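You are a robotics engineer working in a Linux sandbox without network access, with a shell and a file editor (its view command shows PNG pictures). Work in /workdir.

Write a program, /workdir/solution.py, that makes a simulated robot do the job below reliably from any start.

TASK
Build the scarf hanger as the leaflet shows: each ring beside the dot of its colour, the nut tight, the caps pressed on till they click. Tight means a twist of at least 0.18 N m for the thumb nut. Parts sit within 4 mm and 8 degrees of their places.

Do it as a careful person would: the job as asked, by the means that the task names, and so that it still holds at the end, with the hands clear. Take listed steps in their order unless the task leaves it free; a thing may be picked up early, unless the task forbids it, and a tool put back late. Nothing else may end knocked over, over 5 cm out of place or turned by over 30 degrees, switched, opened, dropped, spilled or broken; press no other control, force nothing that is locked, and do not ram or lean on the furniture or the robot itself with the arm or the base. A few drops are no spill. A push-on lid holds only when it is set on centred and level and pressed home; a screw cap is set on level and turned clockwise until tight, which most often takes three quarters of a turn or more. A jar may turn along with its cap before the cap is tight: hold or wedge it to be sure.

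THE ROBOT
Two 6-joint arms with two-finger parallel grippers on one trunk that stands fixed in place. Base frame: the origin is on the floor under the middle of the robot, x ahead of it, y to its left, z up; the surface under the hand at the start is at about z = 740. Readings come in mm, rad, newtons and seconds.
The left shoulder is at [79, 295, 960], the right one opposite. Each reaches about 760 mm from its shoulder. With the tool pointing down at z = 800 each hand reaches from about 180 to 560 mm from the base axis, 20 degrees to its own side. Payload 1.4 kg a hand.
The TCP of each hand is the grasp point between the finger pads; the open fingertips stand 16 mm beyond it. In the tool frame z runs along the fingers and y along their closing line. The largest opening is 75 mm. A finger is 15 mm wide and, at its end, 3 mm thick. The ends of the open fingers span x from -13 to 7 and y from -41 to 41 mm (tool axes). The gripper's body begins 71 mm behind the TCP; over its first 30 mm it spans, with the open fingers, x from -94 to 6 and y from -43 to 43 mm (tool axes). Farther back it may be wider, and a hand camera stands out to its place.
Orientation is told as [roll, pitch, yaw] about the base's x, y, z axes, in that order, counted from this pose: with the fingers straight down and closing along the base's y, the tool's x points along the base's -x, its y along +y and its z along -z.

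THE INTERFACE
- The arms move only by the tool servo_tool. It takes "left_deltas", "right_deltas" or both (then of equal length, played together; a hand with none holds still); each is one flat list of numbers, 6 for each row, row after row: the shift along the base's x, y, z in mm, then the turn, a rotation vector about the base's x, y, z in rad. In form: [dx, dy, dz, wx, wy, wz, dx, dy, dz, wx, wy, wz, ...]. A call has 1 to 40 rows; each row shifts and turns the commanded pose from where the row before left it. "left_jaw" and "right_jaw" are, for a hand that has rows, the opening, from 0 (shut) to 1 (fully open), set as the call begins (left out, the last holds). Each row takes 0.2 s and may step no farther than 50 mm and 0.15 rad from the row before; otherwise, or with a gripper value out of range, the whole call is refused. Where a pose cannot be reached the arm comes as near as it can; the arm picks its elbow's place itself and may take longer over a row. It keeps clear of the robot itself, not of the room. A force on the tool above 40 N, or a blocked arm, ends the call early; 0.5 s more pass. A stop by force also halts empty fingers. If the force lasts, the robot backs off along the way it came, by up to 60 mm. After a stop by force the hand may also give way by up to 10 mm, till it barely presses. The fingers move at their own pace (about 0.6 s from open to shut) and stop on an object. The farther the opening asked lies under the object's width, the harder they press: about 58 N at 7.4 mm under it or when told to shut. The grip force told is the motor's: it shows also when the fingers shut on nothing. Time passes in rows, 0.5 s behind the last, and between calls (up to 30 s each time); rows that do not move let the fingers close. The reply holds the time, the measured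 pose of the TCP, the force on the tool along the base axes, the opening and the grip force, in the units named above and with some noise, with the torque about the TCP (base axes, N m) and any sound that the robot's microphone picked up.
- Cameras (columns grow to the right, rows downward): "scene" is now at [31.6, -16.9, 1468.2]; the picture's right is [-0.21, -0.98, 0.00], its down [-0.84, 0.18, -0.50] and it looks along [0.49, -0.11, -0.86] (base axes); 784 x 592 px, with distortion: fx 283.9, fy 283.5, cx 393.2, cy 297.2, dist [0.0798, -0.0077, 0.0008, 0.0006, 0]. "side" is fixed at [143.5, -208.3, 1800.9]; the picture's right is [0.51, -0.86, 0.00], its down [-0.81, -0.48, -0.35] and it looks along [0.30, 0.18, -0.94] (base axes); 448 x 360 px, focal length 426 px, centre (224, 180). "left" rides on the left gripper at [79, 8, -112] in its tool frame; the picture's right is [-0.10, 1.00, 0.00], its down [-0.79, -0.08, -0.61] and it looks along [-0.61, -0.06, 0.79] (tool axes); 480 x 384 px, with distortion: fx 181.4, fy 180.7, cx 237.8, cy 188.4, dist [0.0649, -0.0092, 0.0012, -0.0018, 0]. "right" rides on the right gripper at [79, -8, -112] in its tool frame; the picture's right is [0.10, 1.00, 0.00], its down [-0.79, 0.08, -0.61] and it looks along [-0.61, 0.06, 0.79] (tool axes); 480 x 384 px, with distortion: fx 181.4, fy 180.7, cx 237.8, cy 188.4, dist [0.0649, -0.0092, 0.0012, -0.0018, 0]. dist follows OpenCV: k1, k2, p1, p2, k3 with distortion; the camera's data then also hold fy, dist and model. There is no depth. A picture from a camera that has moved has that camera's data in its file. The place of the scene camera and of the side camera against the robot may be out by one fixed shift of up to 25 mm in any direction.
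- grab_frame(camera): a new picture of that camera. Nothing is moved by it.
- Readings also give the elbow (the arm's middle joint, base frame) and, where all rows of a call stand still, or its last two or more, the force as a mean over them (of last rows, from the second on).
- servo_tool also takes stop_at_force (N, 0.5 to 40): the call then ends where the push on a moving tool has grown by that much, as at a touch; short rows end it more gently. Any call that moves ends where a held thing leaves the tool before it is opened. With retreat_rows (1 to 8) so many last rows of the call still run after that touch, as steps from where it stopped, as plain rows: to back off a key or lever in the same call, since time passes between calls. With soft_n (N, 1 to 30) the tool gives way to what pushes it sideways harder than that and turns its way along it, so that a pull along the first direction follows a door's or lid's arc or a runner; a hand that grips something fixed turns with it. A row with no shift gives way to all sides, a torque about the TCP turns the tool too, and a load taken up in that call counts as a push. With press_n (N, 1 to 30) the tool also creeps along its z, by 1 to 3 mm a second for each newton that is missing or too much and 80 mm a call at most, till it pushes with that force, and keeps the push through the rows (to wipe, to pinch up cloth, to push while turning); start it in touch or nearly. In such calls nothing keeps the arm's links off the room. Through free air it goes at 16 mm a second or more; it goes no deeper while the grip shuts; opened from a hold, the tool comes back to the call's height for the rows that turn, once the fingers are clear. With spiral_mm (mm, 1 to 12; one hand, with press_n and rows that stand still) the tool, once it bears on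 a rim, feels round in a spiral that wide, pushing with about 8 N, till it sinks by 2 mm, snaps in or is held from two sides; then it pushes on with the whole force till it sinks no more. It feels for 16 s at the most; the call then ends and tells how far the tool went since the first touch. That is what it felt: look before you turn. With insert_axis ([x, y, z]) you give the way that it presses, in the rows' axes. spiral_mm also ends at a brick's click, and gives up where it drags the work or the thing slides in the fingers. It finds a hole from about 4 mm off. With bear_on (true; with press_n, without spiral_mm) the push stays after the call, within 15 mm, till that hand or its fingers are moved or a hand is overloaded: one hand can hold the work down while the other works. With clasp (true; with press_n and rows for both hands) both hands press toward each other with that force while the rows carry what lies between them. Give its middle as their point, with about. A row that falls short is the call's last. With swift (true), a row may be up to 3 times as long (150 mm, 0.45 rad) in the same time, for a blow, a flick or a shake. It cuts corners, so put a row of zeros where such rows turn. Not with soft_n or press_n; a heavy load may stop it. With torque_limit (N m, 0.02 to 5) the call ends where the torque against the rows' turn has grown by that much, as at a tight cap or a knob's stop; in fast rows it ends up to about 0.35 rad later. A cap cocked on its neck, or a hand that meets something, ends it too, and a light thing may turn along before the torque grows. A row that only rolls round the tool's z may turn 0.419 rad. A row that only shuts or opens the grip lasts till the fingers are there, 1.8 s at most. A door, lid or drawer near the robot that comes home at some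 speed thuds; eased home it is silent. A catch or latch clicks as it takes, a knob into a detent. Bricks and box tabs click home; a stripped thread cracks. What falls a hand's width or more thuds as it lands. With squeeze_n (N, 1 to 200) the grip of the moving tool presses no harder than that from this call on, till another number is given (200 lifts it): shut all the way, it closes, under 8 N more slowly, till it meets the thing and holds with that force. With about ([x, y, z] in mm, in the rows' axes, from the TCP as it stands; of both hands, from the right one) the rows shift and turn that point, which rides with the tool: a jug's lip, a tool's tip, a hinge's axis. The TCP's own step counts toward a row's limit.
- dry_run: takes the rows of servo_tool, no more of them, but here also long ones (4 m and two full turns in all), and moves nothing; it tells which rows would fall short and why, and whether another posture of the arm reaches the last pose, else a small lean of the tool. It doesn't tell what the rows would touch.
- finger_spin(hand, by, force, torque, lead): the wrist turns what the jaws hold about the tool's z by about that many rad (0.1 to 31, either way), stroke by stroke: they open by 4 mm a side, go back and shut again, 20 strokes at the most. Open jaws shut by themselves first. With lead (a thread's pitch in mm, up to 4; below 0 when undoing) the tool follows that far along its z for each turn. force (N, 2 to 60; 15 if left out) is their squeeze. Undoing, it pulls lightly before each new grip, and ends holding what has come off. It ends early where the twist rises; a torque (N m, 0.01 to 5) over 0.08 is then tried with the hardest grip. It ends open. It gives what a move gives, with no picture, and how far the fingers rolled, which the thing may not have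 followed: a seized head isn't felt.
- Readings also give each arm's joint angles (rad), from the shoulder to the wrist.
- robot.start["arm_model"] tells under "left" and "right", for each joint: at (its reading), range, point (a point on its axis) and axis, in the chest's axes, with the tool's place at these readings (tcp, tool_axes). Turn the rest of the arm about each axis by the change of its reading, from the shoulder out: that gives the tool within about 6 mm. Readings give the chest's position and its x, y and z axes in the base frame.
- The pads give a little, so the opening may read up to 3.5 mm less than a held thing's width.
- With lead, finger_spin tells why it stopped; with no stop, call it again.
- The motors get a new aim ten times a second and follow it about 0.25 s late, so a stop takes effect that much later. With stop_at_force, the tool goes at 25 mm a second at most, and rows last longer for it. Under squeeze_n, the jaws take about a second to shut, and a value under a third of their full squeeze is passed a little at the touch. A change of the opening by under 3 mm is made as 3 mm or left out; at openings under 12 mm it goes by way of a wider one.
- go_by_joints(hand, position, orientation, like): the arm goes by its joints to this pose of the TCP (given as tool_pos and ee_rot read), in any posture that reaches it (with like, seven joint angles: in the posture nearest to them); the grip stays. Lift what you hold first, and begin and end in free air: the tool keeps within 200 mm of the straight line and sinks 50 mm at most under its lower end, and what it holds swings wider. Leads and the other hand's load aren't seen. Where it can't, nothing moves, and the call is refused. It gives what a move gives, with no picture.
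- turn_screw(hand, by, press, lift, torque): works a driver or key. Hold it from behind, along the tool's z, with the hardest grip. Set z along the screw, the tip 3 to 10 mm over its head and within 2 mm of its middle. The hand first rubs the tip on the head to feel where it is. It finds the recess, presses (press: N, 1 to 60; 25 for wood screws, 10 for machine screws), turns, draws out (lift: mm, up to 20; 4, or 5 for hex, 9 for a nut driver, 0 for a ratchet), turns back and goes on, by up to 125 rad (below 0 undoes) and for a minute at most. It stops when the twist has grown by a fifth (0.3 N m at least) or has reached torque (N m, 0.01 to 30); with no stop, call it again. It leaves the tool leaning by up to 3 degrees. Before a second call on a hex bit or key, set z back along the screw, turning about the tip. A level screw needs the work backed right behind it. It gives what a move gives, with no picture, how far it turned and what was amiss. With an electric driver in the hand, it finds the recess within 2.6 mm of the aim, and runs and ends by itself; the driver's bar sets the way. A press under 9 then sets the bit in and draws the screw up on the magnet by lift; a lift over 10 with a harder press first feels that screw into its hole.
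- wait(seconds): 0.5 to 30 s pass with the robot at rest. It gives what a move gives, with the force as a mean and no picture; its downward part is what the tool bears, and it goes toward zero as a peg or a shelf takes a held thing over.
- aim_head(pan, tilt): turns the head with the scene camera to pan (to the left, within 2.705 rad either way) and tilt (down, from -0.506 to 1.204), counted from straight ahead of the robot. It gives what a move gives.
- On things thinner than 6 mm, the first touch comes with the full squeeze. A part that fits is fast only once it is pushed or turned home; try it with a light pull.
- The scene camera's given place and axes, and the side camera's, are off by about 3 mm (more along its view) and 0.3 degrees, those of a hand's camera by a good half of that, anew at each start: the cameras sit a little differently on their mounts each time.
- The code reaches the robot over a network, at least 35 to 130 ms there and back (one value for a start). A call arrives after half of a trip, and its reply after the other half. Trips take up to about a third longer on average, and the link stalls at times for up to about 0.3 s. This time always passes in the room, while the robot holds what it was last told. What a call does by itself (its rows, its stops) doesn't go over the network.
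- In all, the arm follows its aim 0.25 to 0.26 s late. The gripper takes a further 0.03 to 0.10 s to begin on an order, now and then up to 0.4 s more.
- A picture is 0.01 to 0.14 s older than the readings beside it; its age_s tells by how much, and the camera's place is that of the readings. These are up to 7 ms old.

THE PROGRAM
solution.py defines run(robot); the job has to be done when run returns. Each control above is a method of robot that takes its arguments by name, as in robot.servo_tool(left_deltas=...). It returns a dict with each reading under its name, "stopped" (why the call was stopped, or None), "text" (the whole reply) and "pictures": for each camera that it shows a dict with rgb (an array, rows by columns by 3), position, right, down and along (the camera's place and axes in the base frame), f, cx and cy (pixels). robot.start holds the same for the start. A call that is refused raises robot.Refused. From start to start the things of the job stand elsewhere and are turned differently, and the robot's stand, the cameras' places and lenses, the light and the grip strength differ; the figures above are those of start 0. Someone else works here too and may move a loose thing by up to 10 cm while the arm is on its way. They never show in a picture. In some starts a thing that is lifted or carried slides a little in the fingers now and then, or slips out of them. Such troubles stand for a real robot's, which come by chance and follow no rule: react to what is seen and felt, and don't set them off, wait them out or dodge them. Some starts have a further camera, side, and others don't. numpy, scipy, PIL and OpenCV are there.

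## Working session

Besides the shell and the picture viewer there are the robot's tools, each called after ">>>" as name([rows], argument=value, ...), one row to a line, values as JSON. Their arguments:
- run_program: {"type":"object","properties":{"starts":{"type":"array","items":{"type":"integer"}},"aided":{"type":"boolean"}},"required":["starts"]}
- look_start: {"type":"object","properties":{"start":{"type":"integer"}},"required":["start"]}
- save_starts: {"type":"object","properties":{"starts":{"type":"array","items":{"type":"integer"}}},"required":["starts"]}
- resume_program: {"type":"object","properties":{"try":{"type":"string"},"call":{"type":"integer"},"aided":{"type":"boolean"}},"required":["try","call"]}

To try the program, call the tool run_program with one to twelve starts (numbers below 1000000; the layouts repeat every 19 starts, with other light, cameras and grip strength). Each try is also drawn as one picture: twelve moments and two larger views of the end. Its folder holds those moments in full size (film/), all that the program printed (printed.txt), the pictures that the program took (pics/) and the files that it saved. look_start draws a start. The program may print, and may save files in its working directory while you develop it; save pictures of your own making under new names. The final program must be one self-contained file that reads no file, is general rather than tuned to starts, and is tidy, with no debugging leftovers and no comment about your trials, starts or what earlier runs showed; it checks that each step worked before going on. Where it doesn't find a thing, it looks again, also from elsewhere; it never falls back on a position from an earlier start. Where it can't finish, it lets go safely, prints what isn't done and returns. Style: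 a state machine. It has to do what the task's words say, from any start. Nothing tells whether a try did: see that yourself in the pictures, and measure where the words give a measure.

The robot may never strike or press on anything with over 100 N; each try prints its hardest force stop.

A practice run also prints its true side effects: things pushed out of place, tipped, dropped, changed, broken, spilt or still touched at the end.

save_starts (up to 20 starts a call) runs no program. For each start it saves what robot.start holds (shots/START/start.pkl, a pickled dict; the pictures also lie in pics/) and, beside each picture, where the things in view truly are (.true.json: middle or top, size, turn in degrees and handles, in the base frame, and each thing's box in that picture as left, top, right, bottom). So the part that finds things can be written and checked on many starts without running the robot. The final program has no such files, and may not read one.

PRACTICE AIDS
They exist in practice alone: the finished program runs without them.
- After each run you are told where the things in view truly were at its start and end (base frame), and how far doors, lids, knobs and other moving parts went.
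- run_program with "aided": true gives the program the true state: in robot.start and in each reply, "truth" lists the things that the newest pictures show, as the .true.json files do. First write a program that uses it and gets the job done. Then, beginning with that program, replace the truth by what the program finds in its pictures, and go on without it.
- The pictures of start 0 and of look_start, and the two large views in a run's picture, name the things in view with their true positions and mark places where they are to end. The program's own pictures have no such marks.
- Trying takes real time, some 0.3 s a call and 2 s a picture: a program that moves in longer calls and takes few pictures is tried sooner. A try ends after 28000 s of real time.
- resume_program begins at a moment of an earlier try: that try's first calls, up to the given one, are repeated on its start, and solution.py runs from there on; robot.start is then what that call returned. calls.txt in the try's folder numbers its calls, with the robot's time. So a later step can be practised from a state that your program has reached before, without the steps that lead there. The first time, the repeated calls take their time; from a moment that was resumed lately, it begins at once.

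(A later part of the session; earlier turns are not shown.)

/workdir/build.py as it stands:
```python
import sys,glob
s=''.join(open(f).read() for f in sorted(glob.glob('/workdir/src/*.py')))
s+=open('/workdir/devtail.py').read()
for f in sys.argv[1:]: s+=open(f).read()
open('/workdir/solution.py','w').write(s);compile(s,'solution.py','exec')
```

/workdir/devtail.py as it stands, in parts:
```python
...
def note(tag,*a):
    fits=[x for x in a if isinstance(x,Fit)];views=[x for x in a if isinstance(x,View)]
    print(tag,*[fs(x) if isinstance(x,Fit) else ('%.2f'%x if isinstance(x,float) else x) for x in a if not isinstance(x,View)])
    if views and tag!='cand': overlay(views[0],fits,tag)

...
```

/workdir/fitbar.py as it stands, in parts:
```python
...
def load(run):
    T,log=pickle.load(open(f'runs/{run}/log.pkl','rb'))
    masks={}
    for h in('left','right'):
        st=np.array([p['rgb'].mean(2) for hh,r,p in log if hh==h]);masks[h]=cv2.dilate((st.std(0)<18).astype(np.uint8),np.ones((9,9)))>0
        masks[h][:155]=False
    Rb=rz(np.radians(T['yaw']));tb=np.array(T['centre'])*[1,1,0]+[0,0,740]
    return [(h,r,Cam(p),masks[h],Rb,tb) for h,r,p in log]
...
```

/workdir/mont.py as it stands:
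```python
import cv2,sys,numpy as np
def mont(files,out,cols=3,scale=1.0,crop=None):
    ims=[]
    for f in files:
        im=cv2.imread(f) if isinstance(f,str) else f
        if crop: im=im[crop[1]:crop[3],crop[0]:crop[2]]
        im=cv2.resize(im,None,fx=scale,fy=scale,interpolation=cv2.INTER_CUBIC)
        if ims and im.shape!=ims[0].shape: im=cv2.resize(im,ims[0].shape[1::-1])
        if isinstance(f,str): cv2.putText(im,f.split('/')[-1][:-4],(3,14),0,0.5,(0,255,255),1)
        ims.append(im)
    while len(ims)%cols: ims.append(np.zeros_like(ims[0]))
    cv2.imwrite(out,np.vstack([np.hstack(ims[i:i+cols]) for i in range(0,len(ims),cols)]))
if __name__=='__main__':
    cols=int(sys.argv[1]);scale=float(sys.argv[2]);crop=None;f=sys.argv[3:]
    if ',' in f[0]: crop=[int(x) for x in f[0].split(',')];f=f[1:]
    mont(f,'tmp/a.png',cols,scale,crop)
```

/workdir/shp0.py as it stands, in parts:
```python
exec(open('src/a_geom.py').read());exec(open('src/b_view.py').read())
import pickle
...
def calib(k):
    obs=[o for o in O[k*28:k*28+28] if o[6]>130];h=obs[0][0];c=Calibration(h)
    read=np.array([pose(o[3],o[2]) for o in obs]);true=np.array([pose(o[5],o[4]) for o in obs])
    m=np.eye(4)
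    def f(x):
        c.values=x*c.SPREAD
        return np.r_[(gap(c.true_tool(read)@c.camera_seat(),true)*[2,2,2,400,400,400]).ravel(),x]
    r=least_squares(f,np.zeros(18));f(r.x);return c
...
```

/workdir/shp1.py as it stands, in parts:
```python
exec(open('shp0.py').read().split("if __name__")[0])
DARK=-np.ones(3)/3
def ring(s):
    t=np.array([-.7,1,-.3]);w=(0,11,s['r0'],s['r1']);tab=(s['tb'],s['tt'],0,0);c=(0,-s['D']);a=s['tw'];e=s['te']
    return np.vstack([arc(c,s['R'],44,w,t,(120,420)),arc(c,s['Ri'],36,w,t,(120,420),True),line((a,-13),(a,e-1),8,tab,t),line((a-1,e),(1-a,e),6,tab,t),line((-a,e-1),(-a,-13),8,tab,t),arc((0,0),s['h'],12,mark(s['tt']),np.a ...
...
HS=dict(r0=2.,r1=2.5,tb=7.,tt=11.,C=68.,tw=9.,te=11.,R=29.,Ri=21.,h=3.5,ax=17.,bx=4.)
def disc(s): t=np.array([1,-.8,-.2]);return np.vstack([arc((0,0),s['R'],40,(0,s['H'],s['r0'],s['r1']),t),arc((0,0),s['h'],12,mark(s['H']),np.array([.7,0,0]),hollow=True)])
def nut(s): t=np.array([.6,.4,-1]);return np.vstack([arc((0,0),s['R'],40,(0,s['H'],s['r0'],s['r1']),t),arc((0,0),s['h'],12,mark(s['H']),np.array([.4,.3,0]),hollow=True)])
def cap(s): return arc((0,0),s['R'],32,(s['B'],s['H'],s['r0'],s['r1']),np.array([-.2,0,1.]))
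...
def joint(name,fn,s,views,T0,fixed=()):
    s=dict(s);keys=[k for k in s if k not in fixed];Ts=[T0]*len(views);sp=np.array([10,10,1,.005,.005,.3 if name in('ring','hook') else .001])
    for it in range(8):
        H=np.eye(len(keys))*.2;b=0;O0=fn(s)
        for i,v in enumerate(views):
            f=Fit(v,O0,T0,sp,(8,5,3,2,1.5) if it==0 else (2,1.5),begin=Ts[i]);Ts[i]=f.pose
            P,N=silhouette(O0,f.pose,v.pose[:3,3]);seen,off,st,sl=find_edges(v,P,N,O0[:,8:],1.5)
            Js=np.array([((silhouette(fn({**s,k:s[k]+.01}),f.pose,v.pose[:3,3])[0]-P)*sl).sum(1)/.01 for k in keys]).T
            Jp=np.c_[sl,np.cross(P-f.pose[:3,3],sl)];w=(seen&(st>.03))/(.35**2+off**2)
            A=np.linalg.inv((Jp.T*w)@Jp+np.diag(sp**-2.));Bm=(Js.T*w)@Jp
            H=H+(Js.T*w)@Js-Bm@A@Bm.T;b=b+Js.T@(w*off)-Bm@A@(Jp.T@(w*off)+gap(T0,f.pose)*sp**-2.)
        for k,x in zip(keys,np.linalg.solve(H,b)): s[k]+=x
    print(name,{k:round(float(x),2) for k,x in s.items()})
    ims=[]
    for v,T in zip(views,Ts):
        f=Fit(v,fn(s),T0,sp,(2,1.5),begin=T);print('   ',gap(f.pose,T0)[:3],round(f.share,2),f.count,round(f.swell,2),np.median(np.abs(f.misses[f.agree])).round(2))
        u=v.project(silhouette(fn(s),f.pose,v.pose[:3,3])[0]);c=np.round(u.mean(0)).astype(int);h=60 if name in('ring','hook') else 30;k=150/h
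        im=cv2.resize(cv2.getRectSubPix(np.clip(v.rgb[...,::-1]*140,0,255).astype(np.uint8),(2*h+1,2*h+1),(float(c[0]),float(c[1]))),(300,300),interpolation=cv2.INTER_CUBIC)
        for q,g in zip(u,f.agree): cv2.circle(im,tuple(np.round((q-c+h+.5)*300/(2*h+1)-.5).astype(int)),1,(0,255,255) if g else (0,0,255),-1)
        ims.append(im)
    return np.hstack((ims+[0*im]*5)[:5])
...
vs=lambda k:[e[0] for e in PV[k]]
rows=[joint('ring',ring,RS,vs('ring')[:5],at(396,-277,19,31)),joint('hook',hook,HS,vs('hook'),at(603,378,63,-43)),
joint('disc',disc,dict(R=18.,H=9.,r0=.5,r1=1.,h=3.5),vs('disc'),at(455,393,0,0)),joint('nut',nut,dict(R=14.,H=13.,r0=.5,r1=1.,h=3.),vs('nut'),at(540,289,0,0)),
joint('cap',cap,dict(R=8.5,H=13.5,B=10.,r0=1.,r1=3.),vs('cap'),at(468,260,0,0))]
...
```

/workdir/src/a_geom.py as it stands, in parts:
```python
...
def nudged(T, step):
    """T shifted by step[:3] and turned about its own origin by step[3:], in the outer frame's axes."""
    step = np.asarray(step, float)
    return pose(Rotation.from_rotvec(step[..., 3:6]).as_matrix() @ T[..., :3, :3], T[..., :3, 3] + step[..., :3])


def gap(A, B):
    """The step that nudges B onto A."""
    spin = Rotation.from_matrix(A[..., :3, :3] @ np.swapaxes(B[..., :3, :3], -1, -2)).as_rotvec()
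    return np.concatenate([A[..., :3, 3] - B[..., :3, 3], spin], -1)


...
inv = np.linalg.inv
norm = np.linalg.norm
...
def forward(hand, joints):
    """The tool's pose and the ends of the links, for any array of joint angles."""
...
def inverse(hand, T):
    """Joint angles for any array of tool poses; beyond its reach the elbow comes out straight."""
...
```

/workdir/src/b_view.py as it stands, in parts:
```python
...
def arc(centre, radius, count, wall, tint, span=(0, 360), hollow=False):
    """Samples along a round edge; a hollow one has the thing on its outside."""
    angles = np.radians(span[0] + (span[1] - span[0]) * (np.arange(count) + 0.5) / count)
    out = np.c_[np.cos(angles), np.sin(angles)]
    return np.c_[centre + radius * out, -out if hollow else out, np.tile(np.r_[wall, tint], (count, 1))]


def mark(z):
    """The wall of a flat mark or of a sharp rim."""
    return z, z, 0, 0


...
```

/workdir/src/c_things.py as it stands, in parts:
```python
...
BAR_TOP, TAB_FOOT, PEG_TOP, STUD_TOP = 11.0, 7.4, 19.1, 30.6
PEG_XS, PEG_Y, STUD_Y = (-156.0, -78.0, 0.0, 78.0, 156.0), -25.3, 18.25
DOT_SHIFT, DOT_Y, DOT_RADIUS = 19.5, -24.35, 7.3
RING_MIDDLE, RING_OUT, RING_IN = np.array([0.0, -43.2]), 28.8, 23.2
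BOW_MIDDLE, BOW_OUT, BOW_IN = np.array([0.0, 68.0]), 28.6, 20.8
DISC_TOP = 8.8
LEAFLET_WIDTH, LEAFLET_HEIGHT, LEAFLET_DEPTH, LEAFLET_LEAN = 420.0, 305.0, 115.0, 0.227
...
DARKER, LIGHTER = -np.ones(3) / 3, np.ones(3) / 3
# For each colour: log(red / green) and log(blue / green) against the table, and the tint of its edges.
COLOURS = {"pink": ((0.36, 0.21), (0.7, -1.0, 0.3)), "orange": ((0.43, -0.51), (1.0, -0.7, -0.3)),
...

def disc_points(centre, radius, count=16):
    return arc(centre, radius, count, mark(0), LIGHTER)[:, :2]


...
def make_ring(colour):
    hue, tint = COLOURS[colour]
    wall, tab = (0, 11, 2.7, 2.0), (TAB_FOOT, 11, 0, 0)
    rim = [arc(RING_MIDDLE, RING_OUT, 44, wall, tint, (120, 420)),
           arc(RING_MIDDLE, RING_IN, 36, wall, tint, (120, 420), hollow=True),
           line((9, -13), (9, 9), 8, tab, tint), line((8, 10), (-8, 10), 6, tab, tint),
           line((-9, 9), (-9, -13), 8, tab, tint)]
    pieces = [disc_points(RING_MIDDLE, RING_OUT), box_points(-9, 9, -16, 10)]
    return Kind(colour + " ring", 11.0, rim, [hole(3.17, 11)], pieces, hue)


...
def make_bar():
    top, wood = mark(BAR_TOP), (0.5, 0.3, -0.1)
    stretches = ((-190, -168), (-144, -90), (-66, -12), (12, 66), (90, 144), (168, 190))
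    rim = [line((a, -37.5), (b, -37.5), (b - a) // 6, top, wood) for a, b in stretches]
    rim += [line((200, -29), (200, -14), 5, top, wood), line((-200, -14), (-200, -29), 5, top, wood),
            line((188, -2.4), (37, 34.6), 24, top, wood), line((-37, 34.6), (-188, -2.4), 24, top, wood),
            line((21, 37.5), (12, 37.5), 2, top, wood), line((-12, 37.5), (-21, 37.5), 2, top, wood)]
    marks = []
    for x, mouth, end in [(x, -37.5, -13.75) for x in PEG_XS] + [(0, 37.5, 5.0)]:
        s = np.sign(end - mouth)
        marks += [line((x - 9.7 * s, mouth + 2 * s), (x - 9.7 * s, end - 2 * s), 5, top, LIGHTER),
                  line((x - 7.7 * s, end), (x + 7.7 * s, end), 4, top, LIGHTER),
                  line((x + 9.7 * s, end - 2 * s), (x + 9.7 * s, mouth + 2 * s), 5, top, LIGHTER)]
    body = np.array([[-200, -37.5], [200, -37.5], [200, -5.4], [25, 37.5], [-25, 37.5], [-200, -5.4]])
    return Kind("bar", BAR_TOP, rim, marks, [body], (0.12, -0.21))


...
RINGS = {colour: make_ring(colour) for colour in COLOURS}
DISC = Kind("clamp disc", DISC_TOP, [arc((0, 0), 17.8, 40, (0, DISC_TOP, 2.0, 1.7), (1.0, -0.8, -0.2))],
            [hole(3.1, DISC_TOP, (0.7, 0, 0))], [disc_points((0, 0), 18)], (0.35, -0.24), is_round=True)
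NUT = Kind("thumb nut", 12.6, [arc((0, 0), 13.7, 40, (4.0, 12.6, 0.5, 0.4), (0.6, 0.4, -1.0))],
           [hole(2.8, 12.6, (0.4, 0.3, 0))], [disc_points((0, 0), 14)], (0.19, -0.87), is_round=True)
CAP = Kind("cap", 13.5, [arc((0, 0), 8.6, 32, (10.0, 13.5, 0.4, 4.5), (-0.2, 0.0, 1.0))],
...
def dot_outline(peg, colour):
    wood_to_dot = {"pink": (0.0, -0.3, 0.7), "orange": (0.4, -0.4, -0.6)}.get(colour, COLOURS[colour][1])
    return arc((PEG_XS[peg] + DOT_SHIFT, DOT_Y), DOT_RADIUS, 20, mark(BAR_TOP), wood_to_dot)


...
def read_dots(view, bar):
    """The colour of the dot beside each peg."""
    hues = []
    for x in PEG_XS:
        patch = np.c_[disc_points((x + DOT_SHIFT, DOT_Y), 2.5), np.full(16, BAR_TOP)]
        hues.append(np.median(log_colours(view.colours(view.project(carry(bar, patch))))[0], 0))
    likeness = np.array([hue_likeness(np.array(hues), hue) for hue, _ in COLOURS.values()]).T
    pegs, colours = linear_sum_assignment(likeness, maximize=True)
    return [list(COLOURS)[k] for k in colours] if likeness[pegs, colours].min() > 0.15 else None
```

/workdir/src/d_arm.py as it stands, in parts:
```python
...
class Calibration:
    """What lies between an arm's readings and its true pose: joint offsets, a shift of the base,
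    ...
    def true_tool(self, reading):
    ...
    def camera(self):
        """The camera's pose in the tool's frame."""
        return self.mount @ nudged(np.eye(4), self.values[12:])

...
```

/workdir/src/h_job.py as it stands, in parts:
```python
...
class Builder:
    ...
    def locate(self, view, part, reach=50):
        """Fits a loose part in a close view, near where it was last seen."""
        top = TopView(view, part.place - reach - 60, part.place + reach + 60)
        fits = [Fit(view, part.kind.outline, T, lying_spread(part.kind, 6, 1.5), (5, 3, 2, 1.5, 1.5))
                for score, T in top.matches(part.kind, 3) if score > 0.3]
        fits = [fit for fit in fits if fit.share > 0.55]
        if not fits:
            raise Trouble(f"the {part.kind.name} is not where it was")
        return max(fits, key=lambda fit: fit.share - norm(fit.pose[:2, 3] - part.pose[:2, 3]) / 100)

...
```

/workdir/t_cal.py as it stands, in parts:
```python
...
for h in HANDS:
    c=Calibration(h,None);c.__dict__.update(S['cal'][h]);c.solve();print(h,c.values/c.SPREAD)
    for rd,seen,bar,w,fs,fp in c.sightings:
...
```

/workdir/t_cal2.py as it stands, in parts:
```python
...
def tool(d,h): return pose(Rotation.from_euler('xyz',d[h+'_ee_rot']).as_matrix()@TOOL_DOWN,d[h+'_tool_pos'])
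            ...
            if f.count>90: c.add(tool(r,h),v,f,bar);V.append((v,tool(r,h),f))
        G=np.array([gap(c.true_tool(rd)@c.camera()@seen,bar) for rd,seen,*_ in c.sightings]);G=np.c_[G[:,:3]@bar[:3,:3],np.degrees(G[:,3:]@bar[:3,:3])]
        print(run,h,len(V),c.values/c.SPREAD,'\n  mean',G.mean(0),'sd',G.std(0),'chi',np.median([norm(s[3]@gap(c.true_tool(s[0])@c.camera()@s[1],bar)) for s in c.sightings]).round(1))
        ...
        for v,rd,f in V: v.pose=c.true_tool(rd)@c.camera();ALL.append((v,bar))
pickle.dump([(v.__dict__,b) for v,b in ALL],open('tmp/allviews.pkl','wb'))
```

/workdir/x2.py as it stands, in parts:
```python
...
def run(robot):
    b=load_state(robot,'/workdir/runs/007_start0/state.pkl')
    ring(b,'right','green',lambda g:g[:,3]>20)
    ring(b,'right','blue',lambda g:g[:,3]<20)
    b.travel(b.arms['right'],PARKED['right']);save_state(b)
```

```bash
cd /workdir; python3 - <<'E'
s=open('shp1.py').read()
s=s.replace("DARK=-np.ones(3)/3","""DARK=-np.ones(3)/3
def tt(h):
    t=np.linalg.pinv([np.exp([h[0],0,h[1]]),np.ones(3)])@[0,-1];return t/norm(t)""").replace("np.array([-.7,1,-.3])","tt((-.42,-.35))").replace("np.array([1,-.8,-.2])","tt((.35,-.24))").replace("np.array([.6,.4,-1])","tt((.19,-.87))")
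open('shp2.py','w').write(s)
s=open('shp0.py').read().replace("exec(open('src/b_view.py').read())","exec(open('src/b_view.py').read());exec(open('src/c_things.py').read());exec(open('src/d_arm.py').read());Calibration.camera_seat=lambda s:nudged(np.eye(4),s.values[12:])").replace("Calibration(h)","Calibration(h,None)")
open('shp0.py','w').write(s)
E
python3 shp2.py
```

```text
ring {'r0': 6.62, 'r1': -1.68, 'tb': 9.86, 'tt': 13.38, 'D': 42.95, 'tw': 9.03, 'te': 9.94, 'R': 28.4, 'Ri': 22.69, 'h': 3.12}
    [-0.63 -0.58 -0.28] 0.82 90 -0.03 0.09
    [ 0.77 -1.75  0.39] 0.8 91 -0.06 0.11
    [-0.95  0.5  -0.53] 0.77 88 0.02 0.07
    [-0.46 -0.57  0.34] 0.81 92 0.02 0.11
    [-12.23  -5.44   0.24] 0.32 35 -0.01 0.14
hook {'r0': 2.7, 'r1': 1.68, 'tb': 7.35, 'tt': 10.75, 'C': 68.12, 'tw': 9.09, 'te': 10.27, 'R': 28.54, 'Ri': 20.77, 'h': 3.18, 'ax': 17.28, 'bx': 6.26}
    [-1.45  2.11 -0.06] 0.71 92 0.02 0.09
    [-0.86  1.81  0.3 ] 0.75 87 -0.02 0.08
    [-0.79 -0.13  0.4 ] 0.68 89 -0.07 0.12
    [-0.73  3.56 -0.26] 0.75 98 0.02 0.09
disc {'R': 18.04, 'H': 9.23, 'r0': 2.2, 'r1': 3.02, 'h': 3.18}
    [0.58 2.47 0.11] 0.81 42 0.04 0.06
    [ 0.38  2.33 -0.22] 0.87 45 0.01 0.06
    [ 0.18 -0.05 -0.39] 0.98 51 0.02 0.07
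    [0.2  2.42 0.76] 0.92 48 -0.06 0.07
    [ 0.12  2.14 -0.45] 0.88 46 0.02 0.07
nut {'R': 13.49, 'H': 12.72, 'r0': 0.5, 'r1': 0.04, 'h': 2.9}
    [-0.05  0.76 -0.43] 0.52 27 -0.0 0.08
    [ 0.15  1.68 -0.31] 0.58 30 0.05 0.07
    [ 0.93 -0.57 -0.3 ] 0.63 33 0.06 0.05
    [-0.71  2.12  0.7 ] 0.58 30 -0.07 0.07
cap {'R': 8.7, 'H': 12.54, 'B': 9.22, 'r0': 0.41, 'r1': 4.54}
    [ 1.78 -0.7   0.08] 1.0 32 0.05 0.04
    [1.54 2.02 0.03] 0.97 31 0.01 0.05
    [ 0.08 -1.65 -0.02] 0.97 31 -0.03 0.06
    [ 1.62  0.78 -0.04] 1.0 32 -0.01 0.06
    [ 2.11  0.91 -0.08] 0.97 31 -0.01 0.06
```

View /workdir/tmp/a.png

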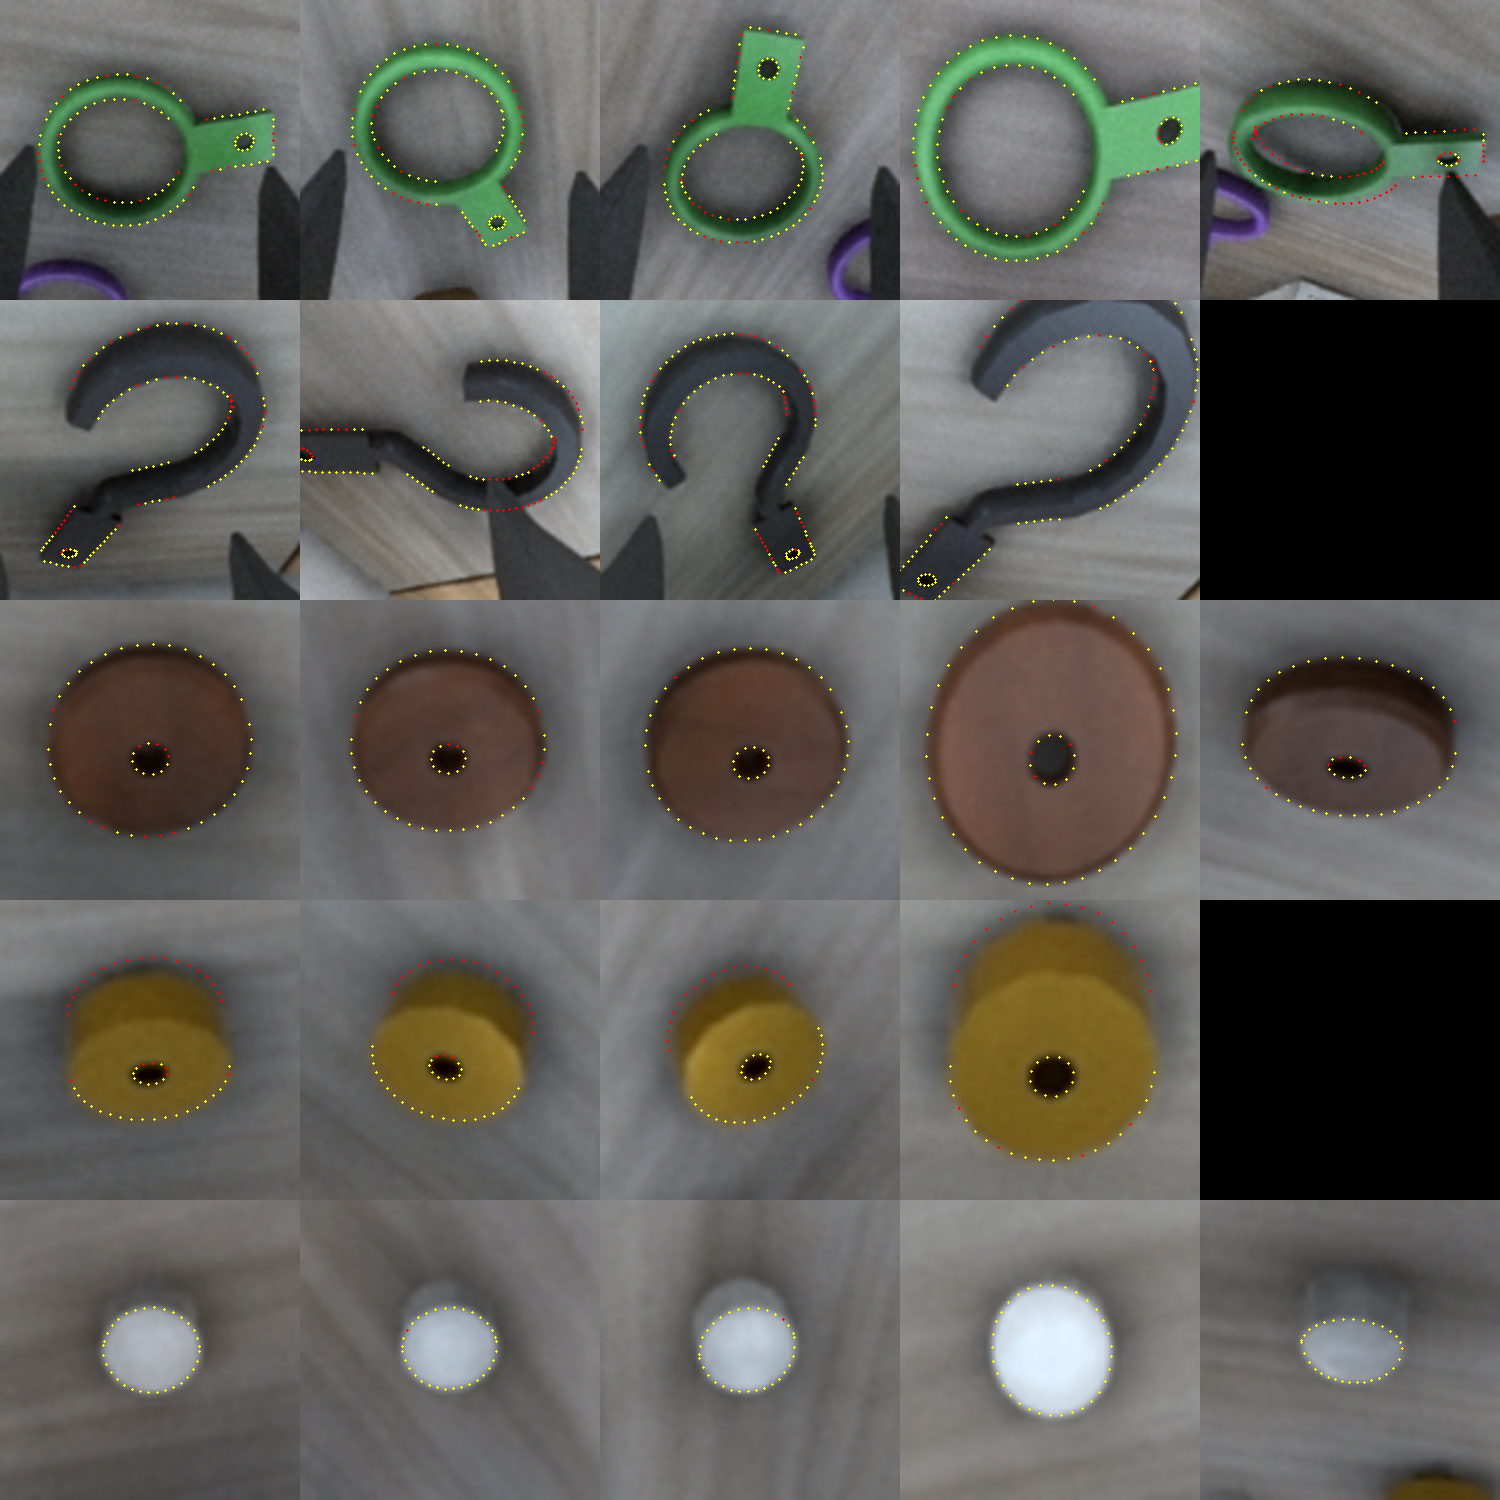

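```bash
cd /workdir; grep -o '"name": "[a-z ]*", "centre": [^]]*], "size": [^]]*]' shots/0/pics/000_scene.true.json | sed 's/"centre.*"size"//' | sort | uniq -c; python3 - <<'E'
s=open('shp2.py').read()
s=s.replace("vs('ring')[:5],at(396,-277,19,31))","vs('ring')[:4],at(396,-277,19,31),('tt',))").replace("(0,s['H'],s['r0'],s['r1']),t),arc((0,0),s['h'],12,mark(s['H']),np.array([.4","(s['B'],s['H'],s['r0'],s['r1']),t),arc((0,0),s['h'],12,mark(s['H']),np.array([.4").replace("dict(R=14.,H=13.,r0=.5,r1=1.,h=3.),vs('nut'),at(540,289,0,0))","dict(R=14.,H=12.6,B=4.,r0=.5,r1=1.,h=3.),vs('nut'),at(540,289,0,0),('H',))")
s=s.replace("vs('disc'),at(455,393,0,0))","vs('disc'),at(455,393,0,0),('H',))").replace("np.array([10,10,1,.005","np.array([10,10,2,.005")
open('shp2.py','w').write(s)
E
python3 shp2.py
```

```text
      1 "name": "clamp disc", : [36.0, 36.0, 9.0]
      1 "name": "hanger bar", : [400.0, 75.0, 31.0]
      1 "name": "hanger hook", : [58.0, 108.0, 11.0]
      5 "name": "hanger ring", : [58.0, 82.0, 11.0]
      1 "name": "lip balm", : [18.0, 18.0, 64.0]
      5 "name": "ring cap", : [17.0, 17.0, 14.0]
      1 "name": "rolled undercap", : [35.0, 35.0, 70.0]
      1 "name": "thumb nut", : [28.0, 28.0, 13.0]
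ring {'r0': 4.06, 'r1': 0.99, 'tb': 7.27, 'tt': 11.0, 'D': 43.57, 'tw': 9.17, 'te': 10.04, 'R': 28.78, 'Ri': 22.98, 'h': 3.19}
    [ 0.52  0.23 -0.41] 0.83 91 -0.02 0.08
    [ 0.74 -0.25  0.94] 0.79 90 -0.06 0.1
    [-0.16 -0.09 -0.67] 0.75 85 0.03 0.09
    [-0.24  0.1   0.63] 0.83 95 0.02 0.11
hook {'r0': 2.89, 'r1': 1.46, 'tb': 7.49, 'tt': 10.88, 'C': 67.99, 'tw': 9.08, 'te': 10.28, 'R': 28.54, 'Ri': 20.77, 'h': 3.18, 'ax': 17.38, 'bx': 6.35}
    [-1.6   2.13 -0.08] 0.72 94 0.04 0.09
    [-1.06  1.71  0.32] 0.75 87 -0.02 0.07
    [-0.98 -0.04  0.43] 0.68 88 -0.08 0.12
    [-0.77  3.59 -0.38] 0.73 95 0.03 0.08
disc {'R': 18.06, 'H': 9.0, 'r0': 1.68, 'r1': 3.07, 'h': 3.17}
    [ 0.86  2.49 -0.15] 0.83 43 0.04 0.06
    [ 0.5   2.68 -0.53] 0.87 45 0.02 0.05
    [ 0.33 -0.23 -0.48] 0.98 51 0.02 0.07
    [0.11 2.35 1.43] 0.75 39 -0.11 0.07
    [ 0.58  2.34 -0.53] 0.88 46 0.04 0.07
nut {'R': 13.46, 'H': 12.6, 'B': 2.1, 'r0': 1.62, 'r1': 0.02, 'h': 2.88}
    [ 1.23  0.67 -1.16] 0.73 38 0.02 0.07
    [ 0.5   1.92 -0.55] 0.81 42 0.07 0.08
    [ 0.95 -0.59 -0.2 ] 0.85 44 0.06 0.06
    [-1.17  2.11  1.38] 0.71 37 -0.1 0.08
cap {'R': 8.66, 'H': 13.16, 'B': 9.78, 'r0': 0.44, 'r1': 4.55}
    [ 1.34 -0.6   0.3 ] 1.0 32 0.04 0.04
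    [1.33 1.67 0.11] 0.97 31 0.01 0.05
    [-0.03 -1.31 -0.05] 0.97 31 -0.03 0.06
    [ 1.52  0.82 -0.09] 0.97 31 -0.0 0.05
    [ 1.7   0.86 -0.41] 1.0 32 -0.02 0.06
```

```bash
cd /workdir; python3 - <<'E'
s=open('src/c_things.py').read()
a=s.index('# For each colour');b=s.index('def disc_points')
s=s[:a]+'''# A hue is log(red / green) and log(blue / green), against the table.
COLOURS = {"pink": (0.36, 0.21), "orange": (0.43, -0.51), "green": (-0.42, -0.35), "blue": (-0.33, 0.47),
           "purple": (0.25, 0.58)}
WOOD, BROWN, BRASS = (0.12, -0.21), (0.35, -0.24), (0.19, -0.87)


def tint_of(hue, ground=(0, 0)):
    """The weights that are blind to a hue in light and shade alike, and fall with the ground's colour."""
    tint = np.linalg.pinv(np.exp([[hue[0], 0, hue[1]], [ground[0], 0, ground[1]]])) @ [0, -1]
    return tint / norm(tint)


'''+s[b:]
s=s.replace('''    hue, tint = COLOURS[colour]
    wall, tab = (0, 11, 2.7, 2.0)''','''    hue, tint = COLOURS[colour], tint_of(COLOURS[colour])
    wall, tab = (0, 11, 3.8, 1.1)''').replace("np.array([0.0, -43.2]), 28.8, 23.2","np.array([0.0, -43.4]), 28.8, 23.0")
s=s.replace("[body], (0.12, -0.21))","[body], WOOD)")
s=s.replace("arc((0, 0), 17.8, 40, (0, DISC_TOP, 2.0, 1.7), (1.0, -0.8, -0.2))","arc((0, 0), 18.0, 40, (0, DISC_TOP, 1.7, 3.0), tint_of(BROWN))").replace("(0.35, -0.24), is_round","BROWN, is_round").replace("DISC_TOP = 8.8","DISC_TOP = 9.0")
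s=s.replace("arc((0, 0), 13.7, 40, (4.0, 12.6, 0.5, 0.4), (0.6, 0.4, -1.0))","arc((0, 0), 13.5, 40, (2.1, 12.6, 1.6, 0.1), tint_of(BRASS))").replace("(0.19, -0.87), is_round","BRASS, is_round")
s=s.replace('''    wood_to_dot = {"pink": (0.0, -0.3, 0.7), "orange": (0.4, -0.4, -0.6)}.get(colour, COLOURS[colour][1])
    return arc((PEG_XS[peg] + DOT_SHIFT, DOT_Y), DOT_RADIUS, 20, mark(BAR_TOP), wood_to_dot)''','''    return arc((PEG_XS[peg] + DOT_SHIFT, DOT_Y), DOT_RADIUS, 20, mark(BAR_TOP), tint_of(COLOURS[colour], WOOD))''')
s=s.replace("for hue, _ in COLOURS.values()","for hue in COLOURS.values()")
open('src/c_things.py','w').write(s)
s=open('src/h_job.py').read()
s=s.replace("        fits = [fit for fit in fits if fit.share > 0.55]\n","        note('locate', *fits)\n        fits = [fit for fit in fits if fit.share > 0.5]\n")
open('src/h_job.py','w').write(s)
E
sed -i 's/b=load_state(robot,/robot=Recorder(robot);b=load_state(robot,/' x2.py; python3 t_cal2.py | grep -v "^004"; python3 build.py x2.py
```

```text
  mean [-0.02 -0.02  0.01 -0.12  0.01 -0.  ] sd [0.48 0.67 0.28 0.22 0.08 0.11] chi 2.9
  z rms [0.63 0.57 0.46 0.86 0.41] tilt rms [0.17 0.15 0.14 0.22 0.14]
  mean [ 0.01 -0.01 -0.03 -0.14 -0.   -0.01] sd [0.63 0.51 0.49 0.28 0.14 0.14] chi 3.3
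  z rms [0.85 0.49 0.33 1.3  0.25] tilt rms [0.27 0.17 0.2  0.33 0.19]
  mean [-0.04 -0.02  0.   -0.13  0.01  0.01] sd [0.71 0.55 0.36 0.22 0.11 0.1 ] chi 3.3
  z rms [0.38 0.91 0.42 0.71 0.21] tilt rms [0.21 0.21 0.19 0.25 0.18]
  mean [ 0.01 -0.03 -0.02 -0.18  0.01 -0.  ] sd [0.84 0.52 0.33 0.25 0.11 0.11] chi 3.2
  z rms [0.55 0.67 0.28 0.82 0.4 ] tilt rms [0.23 0.21 0.21 0.32 0.2 ]
```

>>> resume_program(try="007_start0", call=34)

```text
start 0: the program ran to its end; ended at 178 s after 63 calls; force stops 0; side effects: none; picture: runs/010_start0/film.png
truly, at the start (base frame, mm): hanger bar middle [427.0, -65.0, 755.0], turned -92.0 degrees; hanger ring middle [535.0, -438.0, 746.0], turned -109.0 degrees; hanger ring middle [620.0, -326.0, 746.0], turned -138.0 degrees; hanger ring middle [355.0, -356.0, 746.0], turned 175.0 degrees; hanger ring middle [386.0, -476.0, 746.0], turned -160.0 degrees; hanger ring middle [503.0, -322.0, 746.0], turned -73.0 degrees; hanger hook middle [526.0, 339.0, 746.0], turned -13.0 degrees; clamp disc middle [627.0, 311.0, 744.0], turned 93.0 degrees; thumb nut middle [647.0, 221.0, 746.0], turned -97.0 degrees; ring cap middle [432.0, 214.0, 747.0], turned -59.0 degrees; ring cap middle [372.0, 210.0, 747.0], turned 65.0 degrees; ring cap middle [358.0, 253.0, 747.0], turned -59.0 degrees; ring cap middle [406.0, 255.0, 747.0], turned 57.0 degrees; ring cap middle [371.0, 328.0, 747.0], turned -154.0 degrees; lip balm middle [290.0, -675.0, 772.0], turned -90.0 degrees; rolled undercap middle [210.0, -675.0, 775.0], turned -90.0 degrees
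truly, at the end (base frame, mm): hanger bar middle [427.0, -65.0, 755.0], turned -92.0 degrees; hanger ring middle [535.0, -438.0, 746.0], turned -109.0 degrees; hanger ring middle [620.0, -326.0, 746.0], turned -138.0 degrees; hanger ring middle [370.0, -63.0, 746.0], turned -92.0 degrees; hanger ring middle [372.0, -141.0, 752.0], turned -88.0 degrees; hanger ring middle [503.0, -322.0, 746.0], turned -73.0 degrees; hanger hook middle [526.0, 339.0, 746.0], turned -13.0 degrees; clamp disc middle [627.0, 311.0, 744.0], turned 93.0 degrees; thumb nut middle [647.0, 221.0, 746.0], turned -97.0 degrees; ring cap middle [432.0, 214.0, 747.0], turned -59.0 degrees; ring cap middle [372.0, 210.0, 747.0], turned 65.0 degrees; ring cap middle [358.0, 253.0, 747.0], turned -59.0 degrees; ring cap middle [406.0, 255.0, 747.0], turned 57.0 degrees; ring cap middle [371.0, 328.0, 747.0], turned -154.0 degrees; red tape gun middle [224.0, 534.0, 769.0], turned 10.0 degrees; rolled undercap middle [210.0, -675.0, 775.0], turned -90.0 degrees
truly, parts that move: brown carton right wall turns from 90 (shut) to 0 (open) degrees: 2 at the start, 2 to 2 on the way, 2 at the end
4 ] r[  0.6   -0.64 173.6 ] sw-0.04 [-1.66 -0.23  0.08] [ 0.64 -0.6   0.37] 56.90
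grip n54/0.53 p[ 413.98 -385.11  772.83] r[ -0.49  -2.06 173.94] sw-0.18 [ 0.37 -0.09  0.33] [ 1.05  1.21 -0.21] 56.90
grip n50/0.50 p[414.68 -60.   755.43] r[ -1.59  -0.79 -92.04] sw-0.16 [0.17 0.13 0.32] [-0.74  1.   -0.19] 56.90
bar n146/0.86 p[439.32 -60.85 740.41] r[ -0.3    0.09 -91.86] sw-0.01
correct [-1.12 -0.4  -1.42  0.01 -0.03  0.  ]
over [-0.92  0.99  1.12  0.    0.    0.  ]
sunk [-0.75  0.07  9.1 ] [0.09 0.28 0.7 ]
grip n58/0.57 p[413.76 -60.16 749.36] r[  0.41  -0.73 -92.24] sw-0.12 [-0.44 -0.12  0.37] [ 0.48 -0.32  0.37] 56.90
sunk [-1.08 -0.05  1.76] [-0.86 -0.37  3.12]
grip n52/0.51 p[413.29 -59.76 742.17] r[  0.49  -0.12 -91.33] sw-0.01 [-0.32  0.4   0.14] [-0.15 -0.5  -0.52] 56.90
bar n146/0.84 p[438.68 -59.7  740.99] r[ -0.2    0.15 -91.67] sw-0.02
seated n71/0.61 p[413.69 -58.96 742.21] r[  1.59  -0.2  -91.18] sw0.13 [-0.02  0.3   1.13] [ 1.79 -0.35  0.5 ]
PLAN blue ring [-25.02 -36.7   -4.97   5.8 ] 0.0 0.0 0.0
locate n64/0.81 p[ 407.7  -498.67  740.53] r[  -0.03   -0.04 -160.14] sw-0.03 n64/0.88 p[ 390.46 -501.21  740.59] r[  0.01  -0.07 176.68] sw-0.04 n59/0.69 p[ 432.36 -476.13  740.5 ] r[  -0.07    0.01 -114.84] sw-0.03
pick blue ring n64/0.81 p[ 407.7  -498.67  740.53] r[  -0.03   -0.04 -160.14] sw-0.03 [-1.41  2.61]
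above [ 0.32 -0.18  0.46 -0.   -0.    0.  ]
down [-0.24  0.06  0.51 -0.   -0.   -0.  ]
shut [-0.94  0.15  0.4  -0.    0.   -0.  ] 5.80 57.70
grip n34/0.60 p[ 407.71 -501.26  740.57] r[  -0.94   -0.56 -160.3 ] sw-0.05 [-2.58  0.76 -0.04] [0.78 0.76 0.16] 5.80
grip n32/0.56 p[ 405.3 -499.9  770.9] r[  -1.19   -1.25 -160.22] sw-0.15 [-0.03 -0.    0.01] [ 0.11 -0.3  -0.06] 5.80
grip n40/0.70 p[ 414.54 -137.06  754.8 ] r[ -1.83   0.71 -92.29] sw-0.09 [ 0.67 -0.06  0.1 ] [-0.76  1.62  0.35] 5.20
bar n135/0.91 p[439.23 -60.82 740.57] r[ -0.38   0.05 -91.9 ] sw0.01
correct [-3.9  -0.88 -0.99 -0.01 -0.03  0.01]
over [0.1  0.22 0.9  0.   0.   0.  ]
sunk [ 0.49  0.62 14.32] [-0.5   0.11  4.45]
grip n41/0.73 p[ 411.79 -137.09  754.74] r[ -0.2    0.62 -91.81] sw-0.10 [ 0.14 -0.02  0.12] [-0.25  0.29  0.08] 5.20
sunk [ 0.88  0.92 13.44] [-1.55 -0.38  8.05]
grip n40/0.70 p[ 412.03 -136.78  753.93] r[ -0.41   0.29 -91.81] sw-0.10 [ 0.33 -0.08  0.11] [0.24 0.53 0.07] 5.20
bar n137/0.84 p[438.76 -60.04 740.77] r[ -0.33   0.11 -91.85] sw0.00
seated n45/0.58 p[ 414.92 -136.4   747.08] r[  1.84  -2.05 -89.33] sw0.04 [-0.93  3.9   6.34] [ 2.21 -2.13  2.55]
```

```bash
cd /workdir; head -n 12 runs/010_start0/printed.txt; ls runs/010_start0/*.png; cd runs/010_start0; python3 ../../mont.py 2>/dev/null; cd /workdir; python3 mont.py 4 1.1 310,130,660,430 runs/010_start0/o00[2-9]*png runs/010_start0/o01[0-9]*png
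```

```text
PLAN green ring [  0.   -43.4    1.57  57.6 ] 0.0 0.0 0.0
locate n59/0.76 p[ 425.7  -384.03  740.21] r[  -0.09   -0.11 -174.11] sw-0.02 n51/0.66 p[ 442.47 -378.74  740.19] r[  -0.11   -0.11 -150.75] sw-0.01 n64/0.74 p[ 416.31 -384.02  740.25] r[  0.02  -0.16 173.49] sw-0.01
pick green ring n64/0.74 p[ 416.31 -384.02  740.25] r[  0.02  -0.16 173.49] sw-0.01 [51.59 -1.2 ]
the green ring lies elsewhere than it did
PLAN green ring [  0.   -43.4    1.57  57.6 ] 0.0 0.0 0.0
locate n99/0.85 p[ 416.7  -384.03  740.48] r[  0.06  -0.18 173.98] sw-0.04 n68/0.76 p[ 379.37 -351.89  739.73] r[ -0.01  -0.1  104.48] sw-0.05 n66/0.67 p[ 461.69 -356.64  740.29] r[  -0.18   -0.01 -111.35] sw-0.04
pick green ring n99/0.85 p[ 416.7  -384.03  740.48] r[  0.06  -0.18 173.98] sw-0.04 [ 0.39 -0.  ]
above [-0.08 -0.18  0.52 -0.   -0.   -0.  ]
down [ 0.09 -0.07 -0.01 -0.   -0.    0.  ]
shut [-0.2   0.23 -1.11 -0.    0.    0.  ] 56.90 58.00
grip n67/0.66 p[ 416.05 -385.63  740.4 ] r[  0.6   -0.64 173.6 ] sw-0.04 [-1.66 -0.23  0.08] [ 0.64 -0.6   0.37] 56.90
grip n54/0.53 p[ 413.98 -385.11  772.83] r[ -0.49  -2.06 173.94] sw-0.18 [ 0.37 -0.09  0.33] [ 1.05  1.21 -0.21] 56.90
runs/010_start0/film.png
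runs/010_start0/o001_pick.png
runs/010_start0/o002_pick.png
runs/010_start0/o003_grip.png
runs/010_start0/o004_grip.png
runs/010_start0/o005_grip.png
runs/010_start0/o006_bar.png
runs/010_start0/o007_grip.png
runs/010_start0/o008_grip.png
runs/010_start0/o009_bar.png
runs/010_start0/o010_seated.png
runs/010_start0/o011_pick.png
runs/010_start0/o012_grip.png
runs/010_start0/o013_grip.png
runs/010_start0/o014_grip.png
runs/010_start0/o015_bar.png
runs/010_start0/o016_grip.png
runs/010_start0/o017_grip.png
runs/010_start0/o018_bar.png
runs/010_start0/o019_seated.png
```

View /workdir/tmp/a.png

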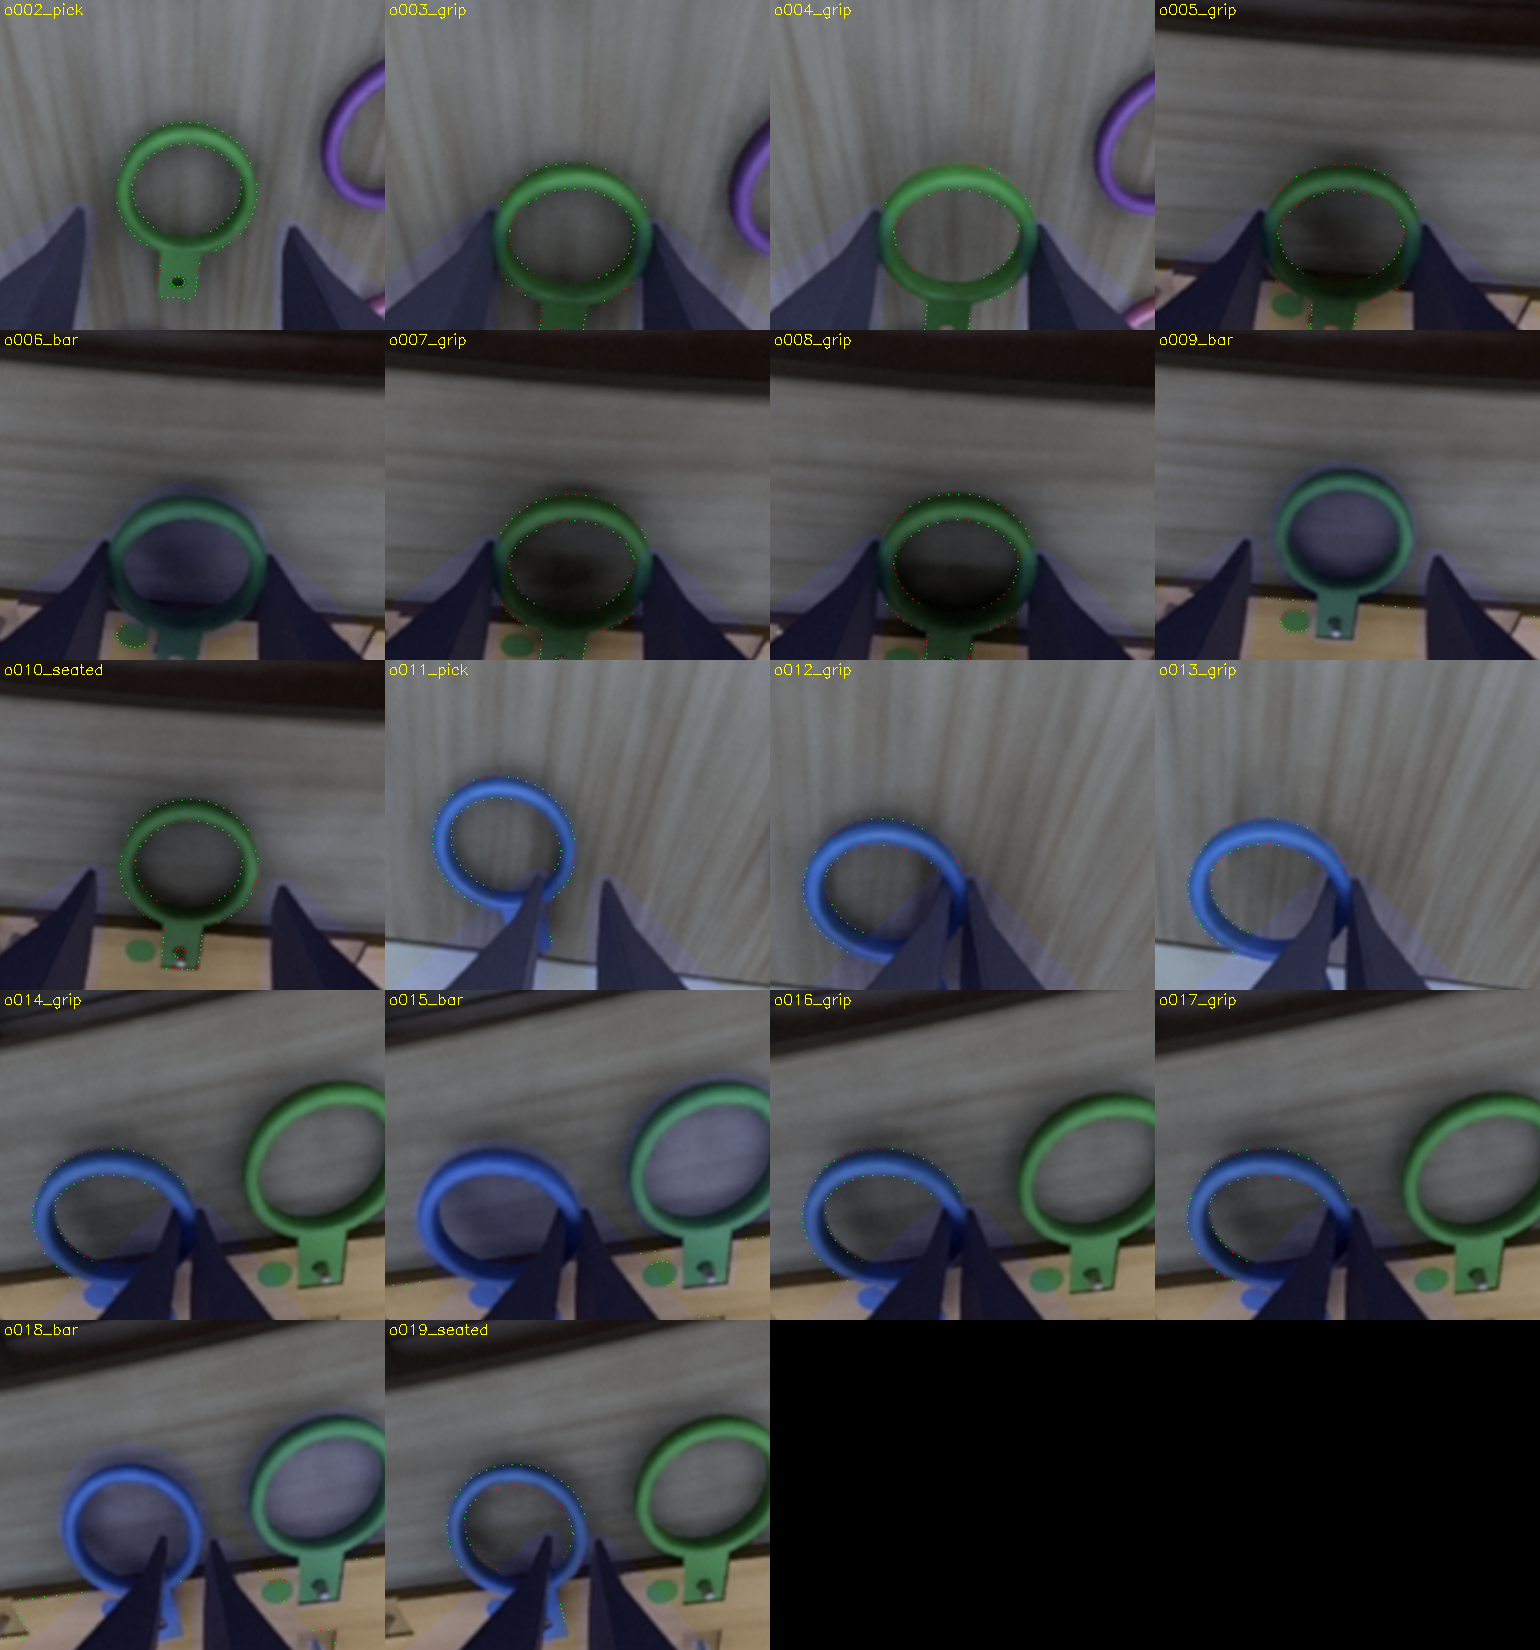

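```bash
cd /workdir; cat > t_back.py <<'E'
exec(open('t_cal2.py').read().replace("        G=np.array","        CS.append((c,[rd for hh,r,p in log if hh==h for rd in [tool(r,h)]],bar));continue\n        G=np.array").replace("ALL=[]","ALL=[];CS=[]").split("pickle.dump")[0])
pickle.dump([(c.__dict__,a,b) for c,a,b in CS],open('tmp/cs.pkl','wb'))
E
python3 t_back.py; cat > t_back2.py <<'E'
import glob,pickle
for f in sorted(glob.glob('src/*.py')): exec(open(f).read())
np.set_printoptions(precision=2,suppress=True,linewidth=190)
for d,seq,bar in pickle.load(open('tmp/cs.pkl','rb')):
    c=Calibration(d['hand'],None);c.__dict__.update(d);h=c.hand
    rd,seen,bars,W,fs,fp=map(np.array,zip(*c.sightings));sg=[]
    for r in rd:
        i=[k for k,s in enumerate(seq) if np.allclose(s,r)][0];p=seq[max(i-1,0)]
        g=gap(p,r);n=max(norm(g[:3])/25,norm(g[3:])/.1,1);sg.append(np.clip((inverse(h,r)-inverse(h,nudged(r,g/n)))/.005,-1,1))
    sg=np.array(sg)
    def f(x):
        c.values=x[:18]*c.SPREAD;r2=forward(h,inverse(h,rd)+sg*x[18:]*.005)[0]
        return np.r_[np.einsum('nij,nj->ni',W,gap(c.true_tool(r2)@c.camera()@seen,bars)).ravel(),x]
    x0=np.r_[c.values/c.SPREAD,np.zeros(6)];e0=(f(x0)**2).sum();r=least_squares(f,x0);sd=np.sqrt(np.diag(inv(r.jac.T@r.jac)))
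    print(h,'chi2 %.0f -> %.0f'%(e0,2*r.cost),'play deg',np.degrees(r.x[18:]*.005),'+-',np.degrees(sd[18:]*.005),r.x[[1,2,9,10,11]])
E
python3 t_back2.py
```

```text
left chi2 286 -> 122 play deg [-0.11  0.01 -0.    0.01 -0.04 -0.02] +- [0.01 0.02 0.01 0.01 0.02 0.02] [-0.45  0.22  0.81 -0.8   0.2 ]
right chi2 409 -> 222 play deg [-0.11  0.   -0.01 -0.03 -0.04 -0.02] +- [0.01 0.01 0.01 0.02 0.01 0.02] [-0.98  0.02  2.53 -0.73  0.16]
left chi2 365 -> 183 play deg [-0.1  -0.02 -0.02 -0.02 -0.03 -0.04] +- [0.01 0.01 0.01 0.01 0.01 0.02] [-1.12  0.89  0.98 -0.54  0.13]
right chi2 454 -> 235 play deg [-0.09 -0.02 -0.04  0.01 -0.04 -0.01] +- [0.01 0.01 0.01 0.01 0.01 0.02] [ 0.08 -0.11  0.61 -0.8   0.33]
```

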